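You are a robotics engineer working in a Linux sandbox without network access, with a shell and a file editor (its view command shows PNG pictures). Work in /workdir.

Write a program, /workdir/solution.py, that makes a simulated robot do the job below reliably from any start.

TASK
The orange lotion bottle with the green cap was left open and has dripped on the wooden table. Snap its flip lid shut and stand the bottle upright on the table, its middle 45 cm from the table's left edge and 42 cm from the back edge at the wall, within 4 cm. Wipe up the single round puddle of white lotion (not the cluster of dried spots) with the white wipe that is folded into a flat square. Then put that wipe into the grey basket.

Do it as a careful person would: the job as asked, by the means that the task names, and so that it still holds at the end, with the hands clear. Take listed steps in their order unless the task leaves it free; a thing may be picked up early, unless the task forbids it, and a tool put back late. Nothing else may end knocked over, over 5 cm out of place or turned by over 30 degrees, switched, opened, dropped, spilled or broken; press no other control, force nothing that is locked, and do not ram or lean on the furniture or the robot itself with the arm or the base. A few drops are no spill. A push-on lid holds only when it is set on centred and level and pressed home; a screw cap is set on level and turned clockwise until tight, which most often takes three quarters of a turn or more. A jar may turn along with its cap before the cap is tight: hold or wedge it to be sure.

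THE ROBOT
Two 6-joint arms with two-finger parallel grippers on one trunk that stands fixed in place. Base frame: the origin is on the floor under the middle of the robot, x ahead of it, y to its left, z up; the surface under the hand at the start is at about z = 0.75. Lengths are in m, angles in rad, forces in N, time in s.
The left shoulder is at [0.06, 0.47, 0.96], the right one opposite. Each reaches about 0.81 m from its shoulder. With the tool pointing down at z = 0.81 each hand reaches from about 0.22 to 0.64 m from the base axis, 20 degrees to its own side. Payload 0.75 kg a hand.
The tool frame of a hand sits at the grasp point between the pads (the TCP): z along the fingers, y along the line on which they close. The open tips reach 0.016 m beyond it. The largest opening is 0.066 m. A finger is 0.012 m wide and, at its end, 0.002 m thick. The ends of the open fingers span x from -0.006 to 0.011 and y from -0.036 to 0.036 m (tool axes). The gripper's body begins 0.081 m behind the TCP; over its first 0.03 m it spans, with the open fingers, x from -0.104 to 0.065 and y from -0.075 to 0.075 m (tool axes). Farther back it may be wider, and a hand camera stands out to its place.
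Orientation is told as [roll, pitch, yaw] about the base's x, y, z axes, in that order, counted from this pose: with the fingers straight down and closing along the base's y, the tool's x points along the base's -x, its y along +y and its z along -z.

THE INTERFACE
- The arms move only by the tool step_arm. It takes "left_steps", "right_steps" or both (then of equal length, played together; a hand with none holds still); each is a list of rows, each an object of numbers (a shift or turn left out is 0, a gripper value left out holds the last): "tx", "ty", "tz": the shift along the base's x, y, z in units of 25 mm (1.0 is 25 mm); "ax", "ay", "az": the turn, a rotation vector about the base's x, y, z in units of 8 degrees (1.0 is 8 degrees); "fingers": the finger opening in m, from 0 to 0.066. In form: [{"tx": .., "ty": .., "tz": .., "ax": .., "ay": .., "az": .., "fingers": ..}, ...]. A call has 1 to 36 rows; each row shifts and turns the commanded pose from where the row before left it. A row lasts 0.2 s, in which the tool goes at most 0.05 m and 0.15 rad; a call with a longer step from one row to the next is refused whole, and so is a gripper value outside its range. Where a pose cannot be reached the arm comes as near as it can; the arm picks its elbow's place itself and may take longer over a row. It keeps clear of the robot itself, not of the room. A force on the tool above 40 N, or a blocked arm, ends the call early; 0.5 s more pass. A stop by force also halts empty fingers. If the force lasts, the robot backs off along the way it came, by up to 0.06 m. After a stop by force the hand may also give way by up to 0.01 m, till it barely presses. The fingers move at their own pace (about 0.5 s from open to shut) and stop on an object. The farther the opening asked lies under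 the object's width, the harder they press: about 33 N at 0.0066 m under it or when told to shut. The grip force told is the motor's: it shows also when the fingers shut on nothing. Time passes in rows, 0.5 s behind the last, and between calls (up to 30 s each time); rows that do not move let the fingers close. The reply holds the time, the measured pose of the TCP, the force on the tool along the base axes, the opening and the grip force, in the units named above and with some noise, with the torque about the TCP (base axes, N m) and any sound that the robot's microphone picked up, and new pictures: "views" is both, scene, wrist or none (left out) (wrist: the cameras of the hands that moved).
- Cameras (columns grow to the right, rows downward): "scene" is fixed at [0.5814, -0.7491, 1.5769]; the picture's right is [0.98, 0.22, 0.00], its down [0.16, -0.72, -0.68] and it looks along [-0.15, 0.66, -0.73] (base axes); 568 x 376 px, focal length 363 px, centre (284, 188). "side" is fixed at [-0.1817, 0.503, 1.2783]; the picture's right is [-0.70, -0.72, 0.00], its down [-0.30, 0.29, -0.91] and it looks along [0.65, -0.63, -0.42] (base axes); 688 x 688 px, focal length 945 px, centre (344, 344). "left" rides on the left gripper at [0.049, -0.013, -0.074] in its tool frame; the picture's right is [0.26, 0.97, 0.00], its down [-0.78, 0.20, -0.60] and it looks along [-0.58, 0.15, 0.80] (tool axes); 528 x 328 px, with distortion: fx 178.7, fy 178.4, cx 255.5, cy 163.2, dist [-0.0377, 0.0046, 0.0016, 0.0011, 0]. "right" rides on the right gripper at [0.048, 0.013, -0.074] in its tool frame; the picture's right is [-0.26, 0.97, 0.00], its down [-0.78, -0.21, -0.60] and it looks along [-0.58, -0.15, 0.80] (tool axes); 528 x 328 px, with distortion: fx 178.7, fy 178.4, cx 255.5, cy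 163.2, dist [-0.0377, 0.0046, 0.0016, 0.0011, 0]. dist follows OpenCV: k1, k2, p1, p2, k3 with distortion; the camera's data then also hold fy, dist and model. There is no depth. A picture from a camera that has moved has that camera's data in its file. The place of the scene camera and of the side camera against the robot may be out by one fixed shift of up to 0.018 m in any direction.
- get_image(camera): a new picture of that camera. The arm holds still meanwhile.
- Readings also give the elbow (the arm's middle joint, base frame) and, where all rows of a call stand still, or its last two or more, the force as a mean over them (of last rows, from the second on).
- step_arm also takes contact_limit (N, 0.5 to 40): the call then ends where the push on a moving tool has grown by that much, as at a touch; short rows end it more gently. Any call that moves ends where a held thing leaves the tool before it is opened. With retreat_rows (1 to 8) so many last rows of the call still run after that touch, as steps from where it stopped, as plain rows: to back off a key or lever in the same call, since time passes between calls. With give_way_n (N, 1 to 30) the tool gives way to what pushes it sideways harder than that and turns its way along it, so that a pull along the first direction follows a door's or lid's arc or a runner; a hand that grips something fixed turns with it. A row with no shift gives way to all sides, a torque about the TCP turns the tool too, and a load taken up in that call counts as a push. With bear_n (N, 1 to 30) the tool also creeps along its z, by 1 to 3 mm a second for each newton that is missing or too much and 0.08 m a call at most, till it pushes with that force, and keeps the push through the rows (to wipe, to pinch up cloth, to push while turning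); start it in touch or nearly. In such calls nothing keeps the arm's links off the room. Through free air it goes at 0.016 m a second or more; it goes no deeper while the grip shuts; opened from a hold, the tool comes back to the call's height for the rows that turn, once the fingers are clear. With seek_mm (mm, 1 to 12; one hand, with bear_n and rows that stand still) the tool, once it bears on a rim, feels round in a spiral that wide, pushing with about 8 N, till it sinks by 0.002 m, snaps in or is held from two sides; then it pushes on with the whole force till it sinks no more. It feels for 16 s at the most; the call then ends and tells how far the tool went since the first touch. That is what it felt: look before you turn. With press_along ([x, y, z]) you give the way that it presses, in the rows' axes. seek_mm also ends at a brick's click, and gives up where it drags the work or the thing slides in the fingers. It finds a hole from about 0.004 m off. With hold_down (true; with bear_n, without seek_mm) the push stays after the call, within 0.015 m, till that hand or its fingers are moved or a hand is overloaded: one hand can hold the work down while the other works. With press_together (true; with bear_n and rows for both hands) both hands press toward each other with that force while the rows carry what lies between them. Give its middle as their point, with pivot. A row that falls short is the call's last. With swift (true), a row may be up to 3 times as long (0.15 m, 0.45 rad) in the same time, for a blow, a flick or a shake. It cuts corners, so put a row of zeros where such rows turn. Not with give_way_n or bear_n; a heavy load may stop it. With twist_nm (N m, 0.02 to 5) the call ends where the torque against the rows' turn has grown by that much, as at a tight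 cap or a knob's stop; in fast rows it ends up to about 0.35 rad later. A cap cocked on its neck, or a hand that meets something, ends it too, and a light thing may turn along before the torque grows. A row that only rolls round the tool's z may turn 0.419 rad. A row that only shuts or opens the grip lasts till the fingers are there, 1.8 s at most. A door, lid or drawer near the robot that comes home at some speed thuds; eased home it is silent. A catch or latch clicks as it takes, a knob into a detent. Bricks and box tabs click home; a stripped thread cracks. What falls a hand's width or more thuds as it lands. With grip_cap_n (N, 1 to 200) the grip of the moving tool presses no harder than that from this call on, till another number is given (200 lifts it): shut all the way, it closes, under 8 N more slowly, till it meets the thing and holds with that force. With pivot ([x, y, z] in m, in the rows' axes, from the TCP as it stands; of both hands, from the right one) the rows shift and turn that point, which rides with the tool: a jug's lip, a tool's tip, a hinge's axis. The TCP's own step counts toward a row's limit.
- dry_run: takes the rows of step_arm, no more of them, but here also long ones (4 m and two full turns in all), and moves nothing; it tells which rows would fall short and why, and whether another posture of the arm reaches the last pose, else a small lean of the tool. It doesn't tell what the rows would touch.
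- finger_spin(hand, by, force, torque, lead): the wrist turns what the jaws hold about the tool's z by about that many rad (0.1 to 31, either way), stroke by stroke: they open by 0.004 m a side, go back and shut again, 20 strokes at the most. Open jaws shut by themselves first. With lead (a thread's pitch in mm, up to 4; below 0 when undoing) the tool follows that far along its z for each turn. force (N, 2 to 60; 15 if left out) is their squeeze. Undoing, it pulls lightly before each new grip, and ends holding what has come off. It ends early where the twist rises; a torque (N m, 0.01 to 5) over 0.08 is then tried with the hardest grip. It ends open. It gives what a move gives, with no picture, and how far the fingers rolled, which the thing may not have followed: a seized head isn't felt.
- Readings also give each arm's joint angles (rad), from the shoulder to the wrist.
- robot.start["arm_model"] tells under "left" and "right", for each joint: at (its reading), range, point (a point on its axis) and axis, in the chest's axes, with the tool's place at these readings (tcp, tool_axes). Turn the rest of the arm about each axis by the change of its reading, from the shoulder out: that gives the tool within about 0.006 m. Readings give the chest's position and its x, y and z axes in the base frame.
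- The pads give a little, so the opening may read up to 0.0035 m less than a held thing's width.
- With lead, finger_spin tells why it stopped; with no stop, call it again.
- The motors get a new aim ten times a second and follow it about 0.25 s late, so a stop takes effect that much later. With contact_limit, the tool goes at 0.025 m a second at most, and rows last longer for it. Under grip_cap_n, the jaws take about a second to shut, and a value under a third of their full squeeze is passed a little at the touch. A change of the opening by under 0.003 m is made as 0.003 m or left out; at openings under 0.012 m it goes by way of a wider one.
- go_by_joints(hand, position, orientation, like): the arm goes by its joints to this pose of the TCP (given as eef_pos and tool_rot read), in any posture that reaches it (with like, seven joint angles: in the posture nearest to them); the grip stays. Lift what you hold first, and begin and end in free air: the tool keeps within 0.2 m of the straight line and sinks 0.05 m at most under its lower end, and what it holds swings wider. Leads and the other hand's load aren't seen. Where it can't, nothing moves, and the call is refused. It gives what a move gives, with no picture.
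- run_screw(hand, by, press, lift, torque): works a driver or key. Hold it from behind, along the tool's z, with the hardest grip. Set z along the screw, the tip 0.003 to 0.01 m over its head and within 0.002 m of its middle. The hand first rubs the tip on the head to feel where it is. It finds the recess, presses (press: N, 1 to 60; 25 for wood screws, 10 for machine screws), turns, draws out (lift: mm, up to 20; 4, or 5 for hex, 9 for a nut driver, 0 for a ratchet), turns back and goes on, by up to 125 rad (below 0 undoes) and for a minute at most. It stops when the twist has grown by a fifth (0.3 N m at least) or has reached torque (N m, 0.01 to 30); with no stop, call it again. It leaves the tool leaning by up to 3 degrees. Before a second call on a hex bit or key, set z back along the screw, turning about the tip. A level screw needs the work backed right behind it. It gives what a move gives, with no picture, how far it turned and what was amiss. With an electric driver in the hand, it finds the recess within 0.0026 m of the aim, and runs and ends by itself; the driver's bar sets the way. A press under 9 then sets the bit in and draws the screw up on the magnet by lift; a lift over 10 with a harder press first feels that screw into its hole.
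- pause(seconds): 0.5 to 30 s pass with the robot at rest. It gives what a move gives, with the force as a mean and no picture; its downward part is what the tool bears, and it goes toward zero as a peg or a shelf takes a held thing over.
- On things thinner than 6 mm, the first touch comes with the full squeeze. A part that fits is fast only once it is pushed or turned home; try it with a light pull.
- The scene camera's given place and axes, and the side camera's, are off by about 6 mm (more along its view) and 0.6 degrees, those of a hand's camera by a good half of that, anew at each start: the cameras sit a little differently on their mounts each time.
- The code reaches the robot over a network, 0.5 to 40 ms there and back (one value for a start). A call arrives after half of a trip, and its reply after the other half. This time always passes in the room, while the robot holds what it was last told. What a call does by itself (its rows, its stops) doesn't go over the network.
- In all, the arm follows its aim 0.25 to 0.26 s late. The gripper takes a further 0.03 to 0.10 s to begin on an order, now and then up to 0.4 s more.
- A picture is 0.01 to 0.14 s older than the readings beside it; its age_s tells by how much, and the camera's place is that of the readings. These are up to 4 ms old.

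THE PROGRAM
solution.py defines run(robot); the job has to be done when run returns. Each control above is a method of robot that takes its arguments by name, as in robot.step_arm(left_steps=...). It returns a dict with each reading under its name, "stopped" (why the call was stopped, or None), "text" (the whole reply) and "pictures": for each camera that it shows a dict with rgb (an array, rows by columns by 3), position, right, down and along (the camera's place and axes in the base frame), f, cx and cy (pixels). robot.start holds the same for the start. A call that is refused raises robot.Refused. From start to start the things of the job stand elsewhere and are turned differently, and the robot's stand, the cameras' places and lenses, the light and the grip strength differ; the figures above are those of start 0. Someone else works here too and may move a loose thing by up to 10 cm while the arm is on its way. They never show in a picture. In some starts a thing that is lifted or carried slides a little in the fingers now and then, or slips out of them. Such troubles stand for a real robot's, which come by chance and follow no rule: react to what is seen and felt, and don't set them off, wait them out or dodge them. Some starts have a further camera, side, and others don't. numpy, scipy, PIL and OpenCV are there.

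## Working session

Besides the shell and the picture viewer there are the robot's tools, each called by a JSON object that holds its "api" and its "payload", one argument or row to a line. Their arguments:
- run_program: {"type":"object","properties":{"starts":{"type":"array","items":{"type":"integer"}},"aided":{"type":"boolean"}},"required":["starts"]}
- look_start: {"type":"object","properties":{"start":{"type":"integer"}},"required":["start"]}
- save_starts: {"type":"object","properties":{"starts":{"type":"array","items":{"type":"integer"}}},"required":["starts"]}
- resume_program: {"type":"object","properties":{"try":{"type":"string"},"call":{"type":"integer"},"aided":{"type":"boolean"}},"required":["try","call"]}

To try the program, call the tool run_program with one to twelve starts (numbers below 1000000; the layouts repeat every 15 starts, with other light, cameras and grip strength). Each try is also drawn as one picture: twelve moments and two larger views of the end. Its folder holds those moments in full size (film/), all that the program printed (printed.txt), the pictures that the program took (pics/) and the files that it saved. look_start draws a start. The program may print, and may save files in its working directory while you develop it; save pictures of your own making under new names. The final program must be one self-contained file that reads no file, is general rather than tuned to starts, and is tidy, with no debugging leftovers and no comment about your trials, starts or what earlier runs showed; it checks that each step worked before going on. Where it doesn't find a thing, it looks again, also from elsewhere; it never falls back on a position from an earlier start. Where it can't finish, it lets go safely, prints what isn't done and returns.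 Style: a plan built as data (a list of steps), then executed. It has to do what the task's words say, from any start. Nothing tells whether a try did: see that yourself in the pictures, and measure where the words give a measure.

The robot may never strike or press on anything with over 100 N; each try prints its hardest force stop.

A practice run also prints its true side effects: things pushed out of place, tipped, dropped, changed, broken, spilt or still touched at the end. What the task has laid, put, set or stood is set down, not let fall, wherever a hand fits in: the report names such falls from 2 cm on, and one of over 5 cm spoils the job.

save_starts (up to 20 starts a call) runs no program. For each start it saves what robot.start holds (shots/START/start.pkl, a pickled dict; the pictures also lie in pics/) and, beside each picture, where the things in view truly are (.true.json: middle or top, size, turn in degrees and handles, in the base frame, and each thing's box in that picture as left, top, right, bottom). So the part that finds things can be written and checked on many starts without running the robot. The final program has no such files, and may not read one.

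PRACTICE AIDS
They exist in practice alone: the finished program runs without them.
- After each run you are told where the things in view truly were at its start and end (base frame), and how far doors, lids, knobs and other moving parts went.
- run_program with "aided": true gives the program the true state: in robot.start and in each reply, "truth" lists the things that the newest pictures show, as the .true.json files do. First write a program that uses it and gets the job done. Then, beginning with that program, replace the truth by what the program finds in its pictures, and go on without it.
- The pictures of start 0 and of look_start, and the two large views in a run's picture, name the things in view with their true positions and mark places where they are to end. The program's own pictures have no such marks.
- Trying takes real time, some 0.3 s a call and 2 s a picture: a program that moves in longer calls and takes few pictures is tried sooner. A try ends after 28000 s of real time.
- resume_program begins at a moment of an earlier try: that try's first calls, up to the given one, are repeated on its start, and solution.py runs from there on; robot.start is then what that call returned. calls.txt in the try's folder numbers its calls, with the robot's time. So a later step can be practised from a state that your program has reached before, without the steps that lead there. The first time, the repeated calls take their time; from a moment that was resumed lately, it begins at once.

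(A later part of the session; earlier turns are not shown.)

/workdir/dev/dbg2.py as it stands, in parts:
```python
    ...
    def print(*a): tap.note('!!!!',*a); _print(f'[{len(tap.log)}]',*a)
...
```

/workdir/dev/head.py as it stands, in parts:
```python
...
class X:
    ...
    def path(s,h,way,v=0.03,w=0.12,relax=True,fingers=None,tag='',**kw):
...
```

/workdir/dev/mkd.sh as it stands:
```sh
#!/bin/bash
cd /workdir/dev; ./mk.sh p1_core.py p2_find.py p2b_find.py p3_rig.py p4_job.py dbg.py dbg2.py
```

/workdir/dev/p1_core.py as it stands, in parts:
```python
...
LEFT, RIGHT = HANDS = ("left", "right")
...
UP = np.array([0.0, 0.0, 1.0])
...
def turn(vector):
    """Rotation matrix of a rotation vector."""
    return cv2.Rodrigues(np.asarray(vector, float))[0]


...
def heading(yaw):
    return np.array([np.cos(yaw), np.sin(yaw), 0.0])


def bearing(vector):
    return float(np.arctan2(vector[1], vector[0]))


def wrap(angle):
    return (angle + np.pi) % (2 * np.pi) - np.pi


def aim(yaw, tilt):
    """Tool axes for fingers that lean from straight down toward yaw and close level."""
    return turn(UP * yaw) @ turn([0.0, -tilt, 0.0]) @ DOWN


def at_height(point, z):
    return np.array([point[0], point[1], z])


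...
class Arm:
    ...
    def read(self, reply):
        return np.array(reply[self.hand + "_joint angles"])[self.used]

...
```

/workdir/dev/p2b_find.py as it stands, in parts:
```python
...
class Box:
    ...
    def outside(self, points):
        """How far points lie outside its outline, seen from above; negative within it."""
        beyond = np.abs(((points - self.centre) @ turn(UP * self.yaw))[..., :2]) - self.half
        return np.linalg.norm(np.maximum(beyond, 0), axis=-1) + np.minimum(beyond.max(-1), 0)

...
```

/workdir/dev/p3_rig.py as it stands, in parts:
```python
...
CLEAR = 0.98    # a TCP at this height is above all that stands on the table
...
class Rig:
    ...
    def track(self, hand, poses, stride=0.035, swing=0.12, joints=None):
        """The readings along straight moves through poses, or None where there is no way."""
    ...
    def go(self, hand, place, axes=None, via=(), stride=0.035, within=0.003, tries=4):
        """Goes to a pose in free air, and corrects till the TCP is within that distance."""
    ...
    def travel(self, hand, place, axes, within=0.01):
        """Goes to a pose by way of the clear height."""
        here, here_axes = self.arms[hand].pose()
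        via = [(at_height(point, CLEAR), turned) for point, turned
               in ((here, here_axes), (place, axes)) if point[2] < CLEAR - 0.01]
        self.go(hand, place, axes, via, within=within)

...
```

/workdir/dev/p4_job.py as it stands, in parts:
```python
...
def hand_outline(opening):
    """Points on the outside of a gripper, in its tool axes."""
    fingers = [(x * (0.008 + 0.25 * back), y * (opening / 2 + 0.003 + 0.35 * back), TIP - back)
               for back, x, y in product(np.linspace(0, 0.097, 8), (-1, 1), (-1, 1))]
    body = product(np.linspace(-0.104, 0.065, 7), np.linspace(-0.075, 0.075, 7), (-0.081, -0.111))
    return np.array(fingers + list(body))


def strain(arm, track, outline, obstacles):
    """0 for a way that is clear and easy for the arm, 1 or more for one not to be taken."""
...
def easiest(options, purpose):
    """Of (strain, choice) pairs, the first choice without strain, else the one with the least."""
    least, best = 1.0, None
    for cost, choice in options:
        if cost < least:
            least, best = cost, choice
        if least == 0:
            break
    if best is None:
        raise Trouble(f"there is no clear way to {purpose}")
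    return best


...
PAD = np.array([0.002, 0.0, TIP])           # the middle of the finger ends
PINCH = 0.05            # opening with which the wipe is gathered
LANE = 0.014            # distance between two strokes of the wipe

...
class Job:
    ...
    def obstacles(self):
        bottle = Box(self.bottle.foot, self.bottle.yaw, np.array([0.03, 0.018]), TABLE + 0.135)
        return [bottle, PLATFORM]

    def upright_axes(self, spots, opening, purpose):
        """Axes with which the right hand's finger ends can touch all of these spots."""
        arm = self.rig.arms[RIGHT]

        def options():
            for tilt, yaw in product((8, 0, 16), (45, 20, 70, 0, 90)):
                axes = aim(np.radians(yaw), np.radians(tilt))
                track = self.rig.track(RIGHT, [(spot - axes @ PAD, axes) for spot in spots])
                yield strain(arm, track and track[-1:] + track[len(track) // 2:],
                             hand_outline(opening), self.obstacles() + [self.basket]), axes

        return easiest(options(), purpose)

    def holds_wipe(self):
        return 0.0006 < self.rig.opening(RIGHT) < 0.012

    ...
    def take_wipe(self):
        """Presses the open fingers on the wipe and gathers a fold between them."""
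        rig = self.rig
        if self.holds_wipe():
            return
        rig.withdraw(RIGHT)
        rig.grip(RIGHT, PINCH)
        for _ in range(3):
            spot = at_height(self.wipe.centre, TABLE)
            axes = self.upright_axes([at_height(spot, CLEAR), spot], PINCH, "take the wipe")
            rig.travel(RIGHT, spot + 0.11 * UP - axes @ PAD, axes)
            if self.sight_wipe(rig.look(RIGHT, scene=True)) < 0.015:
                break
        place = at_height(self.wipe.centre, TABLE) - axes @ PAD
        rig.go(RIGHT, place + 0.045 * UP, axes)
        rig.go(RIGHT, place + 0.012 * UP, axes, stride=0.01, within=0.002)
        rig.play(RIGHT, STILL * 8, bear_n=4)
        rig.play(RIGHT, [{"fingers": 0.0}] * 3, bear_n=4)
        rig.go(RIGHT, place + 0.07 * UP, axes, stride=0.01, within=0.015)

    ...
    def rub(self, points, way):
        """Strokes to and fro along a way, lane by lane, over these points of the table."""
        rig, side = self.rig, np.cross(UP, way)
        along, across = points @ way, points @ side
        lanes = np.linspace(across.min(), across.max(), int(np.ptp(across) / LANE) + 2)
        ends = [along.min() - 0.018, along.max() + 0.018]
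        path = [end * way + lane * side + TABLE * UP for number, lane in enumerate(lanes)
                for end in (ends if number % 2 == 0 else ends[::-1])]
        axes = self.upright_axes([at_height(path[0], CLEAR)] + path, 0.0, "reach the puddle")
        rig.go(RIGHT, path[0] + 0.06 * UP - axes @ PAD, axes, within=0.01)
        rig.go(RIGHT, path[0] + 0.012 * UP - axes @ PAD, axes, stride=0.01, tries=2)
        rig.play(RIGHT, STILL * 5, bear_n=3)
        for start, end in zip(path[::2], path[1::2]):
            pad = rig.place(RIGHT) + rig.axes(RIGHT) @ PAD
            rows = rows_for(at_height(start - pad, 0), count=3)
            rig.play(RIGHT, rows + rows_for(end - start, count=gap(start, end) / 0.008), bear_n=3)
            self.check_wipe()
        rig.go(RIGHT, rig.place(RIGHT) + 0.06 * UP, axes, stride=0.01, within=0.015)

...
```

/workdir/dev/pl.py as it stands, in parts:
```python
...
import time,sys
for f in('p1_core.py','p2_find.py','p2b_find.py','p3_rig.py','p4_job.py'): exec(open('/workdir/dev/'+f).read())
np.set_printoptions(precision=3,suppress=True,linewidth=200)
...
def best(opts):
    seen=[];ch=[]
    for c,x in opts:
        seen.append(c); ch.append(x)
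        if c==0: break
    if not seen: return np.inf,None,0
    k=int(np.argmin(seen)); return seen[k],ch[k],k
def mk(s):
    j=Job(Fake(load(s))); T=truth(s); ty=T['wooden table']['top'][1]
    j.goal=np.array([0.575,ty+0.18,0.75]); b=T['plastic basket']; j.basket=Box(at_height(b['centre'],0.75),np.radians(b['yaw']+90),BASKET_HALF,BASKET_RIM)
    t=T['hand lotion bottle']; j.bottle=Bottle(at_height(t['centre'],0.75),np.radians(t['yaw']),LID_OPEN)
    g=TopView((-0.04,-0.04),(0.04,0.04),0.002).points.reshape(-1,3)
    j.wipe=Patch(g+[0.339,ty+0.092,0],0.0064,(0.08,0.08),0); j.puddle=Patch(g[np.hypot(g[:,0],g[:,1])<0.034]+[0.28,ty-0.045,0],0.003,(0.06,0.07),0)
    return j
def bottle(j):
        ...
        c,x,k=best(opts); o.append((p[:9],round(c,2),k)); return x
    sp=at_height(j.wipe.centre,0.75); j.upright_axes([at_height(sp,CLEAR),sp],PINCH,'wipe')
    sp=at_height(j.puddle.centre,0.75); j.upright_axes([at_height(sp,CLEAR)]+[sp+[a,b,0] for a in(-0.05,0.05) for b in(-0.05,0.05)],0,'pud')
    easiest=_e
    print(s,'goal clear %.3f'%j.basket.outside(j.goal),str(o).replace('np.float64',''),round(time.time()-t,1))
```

```bash
cd /workdir/dev; python - <<'E'
s=open('p4_job.py').read()
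a=s.index('    def upright_axes('); b=s.index('    def holds_wipe(')
s=s[:a]+'''    def wiping_axes(self, spots, opening, purpose):
        """Axes, near to straight down, with which the right hand can touch these spots in turn."""
        arm = self.rig.arms[RIGHT]
        outward = bearing(np.mean(spots, 0) - arm.shoulder)

        def options():
            for tilt, swerve in product((8, 16, 25, 35, 45), (-10, 15, -35, 40, -60)):
                axes = aim(outward + np.radians(swerve), np.radians(tilt))
                poses = [(spot - axes @ PAD, axes) for spot in [spots[0] + HOVER * UP] + spots]
                yield strain(arm, self.rig.track(RIGHT, poses), hand_outline(opening),
                             self.obstacles() + [self.basket]) + tilt / 300, axes

        return easiest(options(), purpose)

'''+s[b:]
s=s.replace('''            axes = self.upright_axes([at_height(spot, CLEAR), spot], PINCH, "take the wipe")
            rig.travel(RIGHT, spot + 0.11 * UP - axes @ PAD, axes)
''','''            axes = self.wiping_axes([spot], PINCH, "take the wipe")
            rig.go(RIGHT, spot + HOVER * UP - axes @ PAD, axes, within=0.01)
''')
s=s.replace('''self.upright_axes([at_height(path[0], CLEAR)] + path, 0.0, "reach the puddle")''','''self.wiping_axes(path, 0.0, "reach the puddle")''')
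s=s.replace('''LANE = 0.014 ''','''HOVER = 0.11            # height from which the wipe is looked at
LANE = 0.014 ''')
s=s.replace('''    """Of (strain, choice) pairs, the first choice without strain, else the one with the least."""''','''    """Of (strain, choice) pairs, the first choice with hardly any strain, else the best one."""''')
s=s.replace("        if least == 0:\n","        if least < 0.1:\n")
open('p4_job.py','w').write(s)
s=open('pl.py').read()
s=s.replace("if c==0: break","if c<0.1: break").replace("j.upright_axes([at_height(sp,CLEAR),sp],PINCH,'wipe')","j.wiping_axes([sp],PINCH,'wipe')").replace("j.upright_axes([at_height(sp,CLEAR)]+","j.wiping_axes(")
open('pl.py','w').write(s)
E
python pl.py; cat > pl2.py <<'E'
from pl import *
rng=np.random.default_rng(0); res=[]
for s in range(15):
    for k in range(20):
        j=mk(s); d=rng.uniform(0.03,0.1)*heading(rng.uniform(0,6.3)); j.bottle.foot+=d; j.bottle.yaw=wrap(j.bottle.yaw+rng.uniform(-3,3))
        if j.basket.outside(j.bottle.foot)<0.035: continue
        o=bottle(j); c=max(x[0] for x in o if isinstance(x,tuple)); res.append(c)
        if c>0.6: print(s,j.bottle.foot[:2],round(np.degrees(j.bottle.yaw)),'basket %.3f'%j.basket.outside(j.bottle.foot),str(o).replace('np.float64',''))
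res=np.array(res); print(len(res),(res>=1).mean(),(res>0.6).mean())
E
python pl2.py
```

```text
0 goal clear 0.254 [(0.0, 0), (0.0, 0), [0.33, 0.1], (0.0, 0), [0.57, 0.1], ('wipe', 0.06, 5), ('pud', 0.03, 0)] 0.1
1 goal clear 0.154 [(0.0, 2), (0.0, 0), [0.33, 0.06], (0.0, 0), [0.57, 0.05], ('wipe', 0.03, 0), ('pud', 0.03, 0)] 0.1
2 goal clear 0.121 [(0.0, 0), (0.0, 0), [0.33, 0.06], (0.0, 0), [0.57, 0.05], ('wipe', 0.03, 0), ('pud', 0.03, 0)] 0.1
3 goal clear 0.053 [(0.0, 0), (0.0, 0), [0.33, 0.04], (0.28, 19), [0.57, 0.01], ('wipe', 0.03, 2), ('pud', (0.07), 0)] 0.3
4 goal clear 0.153 [(0.0, 0), (0.0, 0), [0.33, 0.1], (0.0, 0), [0.57, 0.1], ('wipe', 0.06, 5), ('pud', 0.03, 0)] 0.1
5 goal clear 0.224 [(0.0, 0), (0.0, 0), [0.33, 0.04], (0.28, 19), [0.57, 0.01], ('wipe', 0.03, 0), ('pud', (0.07), 0)] 0.3
6 goal clear 0.154 [(0.0, 0), (0.0, 0), [0.33, 0.06], (0.0, 0), [0.57, 0.05], ('wipe', 0.03, 0), ('pud', 0.03, 0)] 0.1
7 goal clear 0.130 [(0.0, 0), (0.0, 0), [0.33, 0.1], (0.0, 0), [0.57, 0.1], ('wipe', 0.06, 5), ('pud', 0.03, 0)] 0.1
8 goal clear 0.110 [(0.0, 2), (0.0, 0), [0.33, 0.04], (0.04, 2), [0.57, 0.0], ('wipe', 0.03, 0), ('pud', (0.08), 0)] 0.1
9 goal clear 0.068 [(0.0, 0), (0.0, 0), [0.33, 0.06], (0.0, 0), [0.57, 0.05], ('wipe', 0.03, 0), ('pud', 0.03, 0)] 0.1
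10 goal clear 0.153 [(0.0, 0), (0.0, 0), [0.33, 0.06], (0.0, 0), [0.57, 0.05], ('wipe', 0.08, 0), ('pud', 0.39, 4)] 0.4
11 goal clear 0.104 [(0.0, 0), (0.0, 0), [0.33, 0.1], (0.0, 0), [0.57, 0.1], ('wipe', 0.06, 5), ('pud', 0.03, 0)] 0.1
12 goal clear 0.149 [(0.0, 0), (0.0, 0), [0.33, 0.06], (0.0, 0), [0.57, 0.05], ('wipe', 0.03, 0), ('pud', 0.03, 0)] 0.1
13 goal clear 0.099 [(0.0, 0), (0.0, 0), [0.33, 0.1], (0.0, 0), [0.57, 0.1], ('wipe', 0.06, 5), ('pud', 0.03, 0)] 0.1
14 goal clear 0.122 [(0.0, 0), (0.0, 0), [0.33, 0.1], (0.0, 0), [0.57, 0.1], ('wipe', 0.06, 5), ('pud', 0.03, 0)] 0.1
8 [0.58  0.001] 60 basket 0.111 [(inf, 0)]
8 [ 0.536 -0.041] 59 basket 0.061 [(1.3, 2)]
13 [0.418 0.193] -128 basket 0.214 [(0.08, 2), ((0.62), 20), [0.3, 0.12], (0.03, 0), [0.57, 0.1]]
300 0.006666666666666667 0.01
```

```bash
cd /workdir/dev; ./mkd.sh
```

```text
built
```

{"api": "run_program", "payload": {
  "starts": [0,3,10,5],
  "aided": true
}}

```text
start 0: the program crashed; ended at 0 s after 0 calls; force stops 0; side effects: none; picture: runs/010_start0/film.png
truly, at the start (base frame, m): hand lotion flip lid middle [0.344, 0.146, 0.891], turned to 100.0 degrees (shut 0.0, open 150.0); hand lotion bottle middle [0.337, 0.165, 0.809], turned -161.0 degrees; wooden table top [0.498, -0.08, 0.75], turned -90.0 degrees; folded wet wipe middle [0.339, 0.012, 0.752], its own corners [[0.306, 0.05, 0.75], [0.305, 0.05, 0.75], [0.306, 0.049, 0.751], [0.307, 0.05, 0.751]], 27% lying open; plastic basket middle [0.557, -0.286, 0.788], turned -96.0 degrees; hand lotion cap middle [0.337, 0.165, 0.868], turned -161.0 degrees; crumpled wet wipe middle [0.486, -0.21, 0.762], its own corners [[0.425, -0.165, 0.779], [0.448, -0.244, 0.753], [0.516, -0.268, 0.771], [0.516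, -0.17, 0.753]], 53% lying open; fresh wet wipe middle [0.519, -0.33, 0.76], its own corners [[0.446, -0.303, 0.76], [0.442, -0.34, 0.76], [0.591, -0.356, 0.76], [0.595, -0.319, 0.76]], 66% lying open; pack of wet wipes middle [0.519, -0.331, 0.759]; elbow rub flip lid middle [0.751, 0.221, 0.893], turned to -0.0 degrees (shut 0.0, open 150.0); elbow rub cap middle [0.751, 0.221, 0.88], turned -94.0 degrees; night lotion flip lid middle [0.755, 0.299, 0.893], turned to -0.0 degrees (shut 0.0, open 150.0); night lotion cap middle [0.755, 0.3, 0.88], turned -86.0 degrees
truly, at the end (base frame, m): hand lotion flip lid middle [0.344, 0.146, 0.891], turned to 100.0 degrees (shut 0.0, open 150.0); hand lotion bottle middle [0.337, 0.165, 0.809], turned -161.0 degrees; wooden table top [0.498, -0.08, 0.75], turned -90.0 degrees; folded wet wipe middle [0.339, 0.012, 0.752], its own corners [[0.306, 0.05, 0.75], [0.305, 0.05, 0.75], [0.306, 0.049, 0.751], [0.307, 0.05, 0.751]], 27% lying open; plastic basket middle [0.557, -0.286, 0.788], turned -96.0 degrees; hand lotion cap middle [0.337, 0.165, 0.868], turned -161.0 degrees; crumpled wet wipe middle [0.486, -0.21, 0.762], its own corners [[0.425, -0.165, 0.779], [0.448, -0.244, 0.753], [0.516, -0.268, 0.771], [0.516, -0.17, 0.753]], 53% lying open; fresh wet wipe middle [0.519, -0.33, 0.76], its own corners [[0.446, -0.303, 0.76], [0.442, -0.34, 0.76], [0.591, -0.356, 0.76], [0.595, -0.319, 0.76]], 66% lying open; pack of wet wipes middle [0.519, -0.331, 0.759]; elbow rub flip lid middle [0.751, 0.221, 0.893], turned to -0.0 degrees (shut 0.0, open 150.0); elbow rub cap middle [0.751, 0.221, 0.88], turned -94.0 degrees; night lotion flip lid middle [0.755, 0.299, 0.893], turned to -0.0 degrees (shut 0.0, open 150.0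); night lotion cap middle [0.755, 0.3, 0.88], turned -86.0 degrees
truly, parts that move: hand lotion flip lid turns from 0 (shut) to 150 (open) degrees: 100 at the start, 100 to 100 on the way, 100 at the end; elbow rub flip lid turns from 0 (shut) to 150 (open) degrees: -0 at the start, -0 to -0 on the way, -0 at the end; night lotion flip lid turns from 0 (shut) to 150 (open) degrees: -0 at the start, -0 to -0 on the way, -0 at the end
Traceback (most recent call last):
  File "solution.py", line 1410, in run
    try: _run(tap)
         ~~~~^^^^^
  File "solution.py", line 1334, in run
    if not carry_out(job, step):
           ~~~~~~~~~^^^^^^^^^^^
  File "solution.py", line 1325, in carry_out
    if attempt(job, step.what, step.do, step.check):
       ~~~~~~~^^^^^^^^^^^^^^^^^^^^^^^^^^^^^^^^^^^^^
  File "solution.py", line 1408, in a2
    def a2(job,what,*x): tap.note('====',what); return _a(job,what,*x)
                         ~~~~~~~~^^^^^^^^^^^^^
  File "solution.py", line 1380, in note2
    note(*a)
    ~~~~^^^^
  File "solution.py", line 1350, in note
    print(*a,file=s.f); s.f.flush()
    ~~~~~^^^^^^^^^^^^^
TypeError: print() got an unexpected keyword argument 'file'

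During handling of the above exception, another exception occurred:

Traceback (most recent call last):
  File "solution.py", line 1412, in run
    tap.save(); c=made[0].rig.calibration; tap.note('cal',[c.matched(h) for h in HANDS],'calls',len(tap.log),'t',tap.log[-1].get('time_s'))
                                           ~~~~~~~~^^^^^^^^^^^^^^^^^^^^^^^^^^^^^^^^^^^^^^^^^^^^^^^^^^^^^^^^^^^^^^^^^^^^^^^^^^^^^^^^^^^^^^^^
  File "solution.py", line 1380, in note2
    note(*a)
    ~~~~^^^^
  File "solution.py", line 1350, in note
    print(*a,file=s.f); s.f.flush()
    ~~~~~^^^^^^^^^^^^^
TypeError: print() got an unexpected keyword argument 'file'

start 3: the program crashed; ended at 0 s after 0 calls; force stops 0; side effects: none; picture: runs/010_start3/film.png
truly, at the start (base frame, m): hand lotion flip lid middle [0.371, 0.033, 0.891], turned to 100.0 degrees (shut 0.0, open 150.0); hand lotion bottle middle [0.371, 0.013, 0.809], turned 1.0 degrees; wooden table top [0.497, -0.18, 0.75], turned -90.0 degrees; folded wet wipe middle [0.339, -0.088, 0.752], its own corners [[0.306, -0.05, 0.75], [0.305, -0.05, 0.75], [0.306, -0.051, 0.751], [0.307, -0.051, 0.751]], 27% lying open; plastic basket middle [0.556, -0.242, 0.788], turned -165.0 degrees; hand lotion cap middle [0.371, 0.013, 0.868], turned 1.0 degrees; fresh wet wipe middle [0.501, -0.223, 0.76], its own corners [[0.499, -0.145, 0.76], [0.463, -0.155, 0.76], [0.503, -0.3, 0.76], [0.539, -0.29, 0.76]], 66% lying open; pack of wet wipes middle [0.5, -0.223, 0.759]; crumpled wet wipe middle [0.6, -0.148, 0.762], its own corners [[0.62, -0.074, 0.779], [0.555, -0.125, 0.753], [0.558, -0.197, 0.772], [0.648, -0.161, 0.753]], 54% lying open
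truly, at the end (base frame, m): hand lotion flip lid middle [0.371, 0.033, 0.891], turned to 100.0 degrees (shut 0.0, open 150.0); hand lotion bottle middle [0.371, 0.013, 0.809], turned 1.0 degrees; wooden table top [0.497, -0.18, 0.75], turned -90.0 degrees; folded wet wipe middle [0.339, -0.088, 0.752], its own corners [[0.306, -0.05, 0.75], [0.305, -0.05, 0.75], [0.306, -0.051, 0.751], [0.307, -0.051, 0.751]], 27% lying open; plastic basket middle [0.556, -0.242, 0.788], turned -165.0 degrees; hand lotion cap middle [0.371, 0.013, 0.868], turned 1.0 degrees; fresh wet wipe middle [0.501, -0.223, 0.76], its own corners [[0.499, -0.145, 0.76], [0.463, -0.155, 0.76], [0.503, -0.3, 0.76], [0.539, -0.29, 0.76]], 66% lying open; pack of wet wipes middle [0.5, -0.223, 0.759]; crumpled wet wipe middle [0.6, -0.148, 0.762], its own corners [[0.62, -0.074, 0.779], [0.555, -0.125, 0.753], [0.558, -0.197, 0.772], [0.648, -0.161, 0.753]], 54% lying open
truly, parts that move: hand lotion flip lid turns from 0 (shut) to 150 (open) degrees: 100 at the start, 100 to 100 on the way, 100 at the end
Traceback (most recent call last):
  File "solution.py", line 1410, in run
    try: _run(tap)
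         ~~~~^^^^^
  File "solution.py", line 1334, in run
    if not carry_out(job, step):
           ~~~~~~~~~^^^^^^^^^^^
  File "solution.py", line 1325, in carry_out
    if attempt(job, step.what, step.do, step.check):
       ~~~~~~~^^^^^^^^^^^^^^^^^^^^^^^^^^^^^^^^^^^^^
  File "solution.py", line 1408, in a2
    def a2(job,what,*x): tap.note('====',what); return _a(job,what,*x)
                         ~~~~~~~~^^^^^^^^^^^^^
  File "solution.py", line 1380, in note2
    note(*a)
    ~~~~^^^^
  File "solution.py", line 1350, in note
    print(*a,file=s.f); s.f.flush()
    ~~~~~^^^^^^^^^^^^^
TypeError: print() got an unexpected keyword argument 'file'

During handling of the above exception, another exception occurred:

Traceback (most recent call last):
  File "solution.py", line 1412, in run
    tap.save(); c=made[0].rig.calibration; tap.note('cal',[c.matched(h) for h in HANDS],'calls',len(tap.log),'t',tap.log[-1].get('time_s'))
                                           ~~~~~~~~^^^^^^^^^^^^^^^^^^^^^^^^^^^^^^^^^^^^^^^^^^^^^^^^^^^^^^^^^^^^^^^^^^^^^^^^^^^^^^^^^^^^^^^^
  File "solution.py", line 1380, in note2
    note(*a)
    ~~~~^^^^
  File "solution.py", line 1350, in note
    print(*a,file=s.f); s.f.flush()
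    ~~~~~^^^^^^^^^^^^^
TypeError: print() got an unexpected keyword argument 'file'

start 10: the program crashed; ended at 0 s after 0 calls; force stops 0; side effects: none; picture: runs/010_start10/film.png
truly, at the start (base frame, m): hand lotion flip lid middle [0.299, 0.068, 0.891], turned to 100.0 degrees (shut 0.0, open 150.0); hand lotion bottle middle [0.319, 0.066, 0.809], turned 85.0 degrees; wooden table top [0.497, -0.13, 0.75], turned -90.0 degrees; folded wet wipe middle [0.339, -0.038, 0.752], its own corners [[0.306, 0.0, 0.75], [0.305, 0.0, 0.75], [0.306, -0.001, 0.751], [0.307, -0.001, 0.751]], 27% lying open; plastic basket middle [0.506, -0.286, 0.788], turned -175.0 degrees; hand lotion cap middle [0.319, 0.066, 0.868], turned 85.0 degrees; fresh wet wipe middle [0.455, -0.257, 0.76], its own corners [[0.467, -0.181, 0.76], [0.43, -0.184, 0.76], [0.444, -0.334, 0.76], [0.481, -0.33, 0.76]], 66% lying open; pack of wet wipes middle [0.454, -0.258, 0.759]; crumpled wet wipe middle [0.566, -0.201, 0.762], its own corners [[0.598, -0.132, 0.779], [0.525, -0.171, 0.753], [0.516, -0.242, 0.771], [0.611, -0.222, 0.753]], 54% lying open; elbow rub flip lid middle [0.751, 0.171, 0.893], turned to -0.0 degrees (shut 0.0, open 150.0); elbow rub cap middle [0.751, 0.171, 0.88], turned -94.0 degrees
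truly, at the end (base frame, m): hand lotion flip lid middle [0.299, 0.068, 0.891], turned to 100.0 degrees (shut 0.0, open 150.0); hand lotion bottle middle [0.319, 0.066, 0.809], turned 85.0 degrees; wooden table top [0.497, -0.13, 0.75], turned -90.0 degrees; folded wet wipe middle [0.339, -0.038, 0.752], its own corners [[0.306, 0.0, 0.75], [0.305, 0.0, 0.75], [0.306, -0.001, 0.751], [0.307, -0.001, 0.751]], 27% lying open; plastic basket middle [0.506, -0.286, 0.788], turned -175.0 degrees; hand lotion cap middle [0.319, 0.066, 0.868], turned 85.0 degrees; fresh wet wipe middle [0.455, -0.257, 0.76], its own corners [[0.467, -0.181, 0.76], [0.43, -0.184, 0.76], [0.444, -0.334, 0.76], [0.481, -0.33, 0.76]], 66% lying open; pack of wet wipes middle [0.454, -0.258, 0.759]; crumpled wet wipe middle [0.566, -0.201, 0.762], its own corners [[0.598, -0.132, 0.779], [0.525, -0.171, 0.753], [0.516, -0.242, 0.771], [0.611, -0.222, 0.753]], 54% lying open; elbow rub flip lid middle [0.751, 0.171, 0.893], turned to -0.0 degrees (shut 0.0, open 150.0); elbow rub cap middle [0.751, 0.171, 0.88], turned -94.0 degrees
truly, parts that move: hand lotion flip lid turns from 0 (shut) to 150 (open) degrees: 100 at the start, 100 to 100 on the way, 100 at the end; elbow rub flip lid turns from 0 (shut) to 150 (open) degrees: -0 at the start, -0 to -0 on the way, -0 at the end
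Traceback (most recent call last):
  File "solution.py", line 1410, in run
    try: _run(tap)
         ~~~~^^^^^
  File "solution.py", line 1334, in run
    if not carry_out(job, step):
           ~~~~~~~~~^^^^^^^^^^^
  File "solution.py", line 1325, in carry_out
    if attempt(job, step.what, step.do, step.check):
       ~~~~~~~^^^^^^^^^^^^^^^^^^^^^^^^^^^^^^^^^^^^^
  File "solution.py", line 1408, in a2
    def a2(job,what,*x): tap.note('====',what); return _a(job,what,*x)
                         ~~~~~~~~^^^^^^^^^^^^^
  File "solution.py", line 1380, in note2
    note(*a)
    ~~~~^^^^
  File "solution.py", line 1350, in note
    print(*a,file=s.f); s.f.flush()
    ~~~~~^^^^^^^^^^^^^
TypeError: print() got an unexpected keyword argument 'file'

During handling of the above exception, another exception occurred:

Traceback (most recent call last):
  File "solution.py", line 1412, in run
    tap.save(); c=made[0].rig.calibration; tap.note('cal',[c.matched(h) for h in HANDS],'calls',len(tap.log),'t',tap.log[-1].get('time_s'))
                                           ~~~~~~~~^^^^^^^^^^^^^^^^^^^^^^^^^^^^^^^^^^^^^^^^^^^^^^^^^^^^^^^^^^^^^^^^^^^^^^^^^^^^^^^^^^^^^^^^
  File "solution.py", line 1380, in note2
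    note(*a)
    ~~~~^^^^
  File "solution.py", line 1350, in note
    print(*a,file=s.f); s.f.flush()
    ~~~~~^^^^^^^^^^^^^
TypeError: print() got an unexpected keyword argument 'file'

start 5: the program crashed; ended at 0 s after 0 calls; force stops 0; side effects: none; picture: runs/010_start5/film.png
truly, at the start (base frame, m): hand lotion flip lid middle [0.363, 0.097, 0.891], turned to 100.0 degrees (shut 0.0, open 150.0); hand lotion bottle middle [0.355, 0.079, 0.809], turned -25.0 degrees; wooden table top [0.497, -0.18, 0.75], turned -90.0 degrees; folded wet wipe middle [0.339, -0.088, 0.752], its own corners [[0.306, -0.05, 0.75], [0.305, -0.05, 0.75], [0.306, -0.051, 0.751], [0.307, -0.051, 0.751]], 27% lying open; plastic basket middle [0.724, -0.344, 0.788], turned -85.0 degrees; hand lotion cap middle [0.355, 0.079, 0.868], turned -25.0 degrees; crumpled wet wipe middle [0.639, -0.285, 0.762], its own corners [[0.57, -0.253, 0.779], [0.61, -0.326, 0.753], [0.68, -0.335, 0.771], [0.66, -0.239, 0.753]], 54% lying open; elbow rub flip lid middle [0.751, 0.121, 0.893], turned to -0.0 degrees (shut 0.0, open 150.0); elbow rub cap middle [0.751, 0.121, 0.88], turned -94.0 degrees; night lotion flip lid middle [0.755, 0.199, 0.893], turned to -0.0 degrees (shut 0.0, open 150.0); night lotion cap middle [0.755, 0.199, 0.88], turned -86.0 degrees
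truly, at the end (base frame, m): hand lotion flip lid middle [0.363, 0.097, 0.891], turned to 100.0 degrees (shut 0.0, open 150.0); hand lotion bottle middle [0.355, 0.079, 0.809], turned -25.0 degrees; wooden table top [0.497, -0.18, 0.75], turned -90.0 degrees; folded wet wipe middle [0.339, -0.088, 0.752], its own corners [[0.306, -0.05, 0.75], [0.305, -0.05, 0.75], [0.306, -0.051, 0.751], [0.307, -0.051, 0.751]], 27% lying open; plastic basket middle [0.724, -0.344, 0.788], turned -85.0 degrees; hand lotion cap middle [0.355, 0.079, 0.868], turned -25.0 degrees; crumpled wet wipe middle [0.639, -0.285, 0.762], its own corners [[0.57, -0.253, 0.779], [0.61, -0.326, 0.753], [0.68, -0.335, 0.771], [0.66, -0.239, 0.753]], 54% lying open; elbow rub flip lid middle [0.751, 0.121, 0.893], turned to -0.0 degrees (shut 0.0, open 150.0); elbow rub cap middle [0.751, 0.121, 0.88], turned -94.0 degrees; night lotion flip lid middle [0.755, 0.199, 0.893], turned to -0.0 degrees (shut 0.0, open 150.0); night lotion cap middle [0.755, 0.199, 0.88], turned -86.0 degrees
truly, parts that move: hand lotion flip lid turns from 0 (shut) to 150 (open) degrees: 100 at the start, 100 to 100 on the way, 100 at the end; elbow rub flip lid turns from 0 (shut) to 150 (open) degrees: -0 at the start, -0 to -0 on the way, -0 at the end; night lotion flip lid turns from 0 (shut) to 150 (open) degrees: -0 at the start, -0 to -0 on the way, -0 at the end
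Traceback (most recent call last):
  File "solution.py", line 1410, in run
    try: _run(tap)
         ~~~~^^^^^
  File "solution.py", line 1334, in run
    if not carry_out(job, step):
           ~~~~~~~~~^^^^^^^^^^^
  File "solution.py", line 1325, in carry_out
    if attempt(job, step.what, step.do, step.check):
       ~~~~~~~^^^^^^^^^^^^^^^^^^^^^^^^^^^^^^^^^^^^^
  File "solution.py", line 1408, in a2
    def a2(job,what,*x): tap.note('====',what); return _a(job,what,*x)
                         ~~~~~~~~^^^^^^^^^^^^^
  File "solution.py", line 1380, in note2
    note(*a)
    ~~~~^^^^
  File "solution.py", line 1350, in note
    print(*a,file=s.f); s.f.flush()
    ~~~~~^^^^^^^^^^^^^
TypeError: print() got an unexpected keyword argument 'file'

During handling of the above exception, another exception occurred:

Traceback (most recent call last):
  File "solution.py", line 1412, in run
    tap.save(); c=made[0].rig.calibration; tap.note('cal',[c.matched(h) for h in HANDS],'calls',len(tap.log),'t',tap.log[-1].get('time_s'))
                                           ~~~~~~~~^^^^^^^^^^^^^^^^^^^^^^^^^^^^^^^^^^^^^^^^^^^^^^^^^^^^^^^^^^^^^^^^^^^^^^^^^^^^^^^^^^^^^^^^
  File "solution.py", line 1380, in note2
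    note(*a)
    ~~~~^^^^
  File "solution.py", line 1350, in note
    print(*a,file=s.f); s.f.flush()
    ~~~~~^^^^^^^^^^^^^
TypeError: print() got an unexpected keyword argument 'file'
```

```bash
cd /workdir/dev; sed -i "s/        print(\*a,file=s.f); s.f.flush()/        s.f.write(' '.join(map(str,a))+'\\\\n'); s.f.flush()/" dbg.py; grep -n "s.f.write" dbg.py; ./mkd.sh; rm -rf ../runs/010_*/film
```

```text
12:        s.f.write(' '.join(map(str,a))+'\n'); s.f.flush()
built
```

{"api": "run_program", "payload": {
  "starts": [3],
  "aided": true
}}

```text
start 3: the program ran to its end; ended at 232 s after 136 calls; force stops 0; side effects: wipe folded is still touched; picture: runs/011_start3/film.png
truly, at the start (base frame, m): hand lotion flip lid middle [0.371, 0.033, 0.891], turned to 100.0 degrees (shut 0.0, open 150.0); hand lotion bottle middle [0.371, 0.013, 0.809], turned 1.0 degrees; wooden table top [0.497, -0.18, 0.75], turned -90.0 degrees; folded wet wipe middle [0.339, -0.088, 0.752], its own corners [[0.306, -0.05, 0.75], [0.305, -0.05, 0.75], [0.306, -0.051, 0.751], [0.307, -0.051, 0.751]], 27% lying open; plastic basket middle [0.556, -0.242, 0.788], turned -165.0 degrees; hand lotion cap middle [0.371, 0.013, 0.868], turned 1.0 degrees; fresh wet wipe middle [0.501, -0.223, 0.76], its own corners [[0.499, -0.145, 0.76], [0.463, -0.155, 0.76], [0.503, -0.3, 0.76], [0.539, -0.29, 0.76]], 66% lying open; pack of wet wipes middle [0.5, -0.223, 0.759]; crumpled wet wipe middle [0.6, -0.148, 0.762], its own corners [[0.62, -0.074, 0.779], [0.555, -0.125, 0.753], [0.558, -0.197, 0.772], [0.648, -0.161, 0.753]], 54% lying open
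truly, at the end (base frame, m): hand lotion flip lid middle [0.578, 0.011, 0.88], turned to -0.0 degrees (shut 0.0, open 150.0); hand lotion bottle middle [0.578, 0.011, 0.809], turned -22.0 degrees; wooden table top [0.497, -0.18, 0.75], turned -90.0 degrees; folded wet wipe middle [0.243, -0.178, 0.857], its own corners [[0.241, -0.155, 0.836], [0.247, -0.157, 0.843], [0.2, -0.198, 0.856], [0.196, -0.183, 0.869]], 11% lying open; plastic basket middle [0.556, -0.242, 0.788], turned -165.0 degrees; fresh wet wipe middle [0.501, -0.223, 0.76], its own corners [[0.499, -0.145, 0.76], [0.463, -0.155, 0.76], [0.503, -0.3, 0.76], [0.539, -0.29, 0.76]], 66% lying open; pack of wet wipes middle [0.5, -0.223, 0.759]; crumpled wet wipe middle [0.6, -0.148, 0.762], its own corners [[0.62, -0.074, 0.779], [0.555, -0.125, 0.753], [0.558, -0.197, 0.772], [0.648, -0.161, 0.753]], 54% lying open; hand lotion cap middle [0.578, 0.011, 0.868], turned -22.0 degrees
truly, parts that move: hand lotion flip lid turns from 0 (shut) to 150 (open) degrees: 100 at the start, -0 to 100.1 on the way, -0 at the end; foot talc flip lid turns from 0 (shut) to 150 (open) degrees: -0 at the start, -0 to -0 on the way, -0 at the end; night lotion flip lid turns from 0 (shut) to 150 (open) degrees: -0 at the start, -0 to -0 on the way, -0 at the end; elbow rub flip lid turns from 0 (shut) to 150 (open) degrees: -0 at the start, -0 to -0 on the way, -0 at the end
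[137] wipe up the puddle: there is still lotion on the table
[137] Not done: wipe up the puddle; put the wipe into the basket; take the hands away
```

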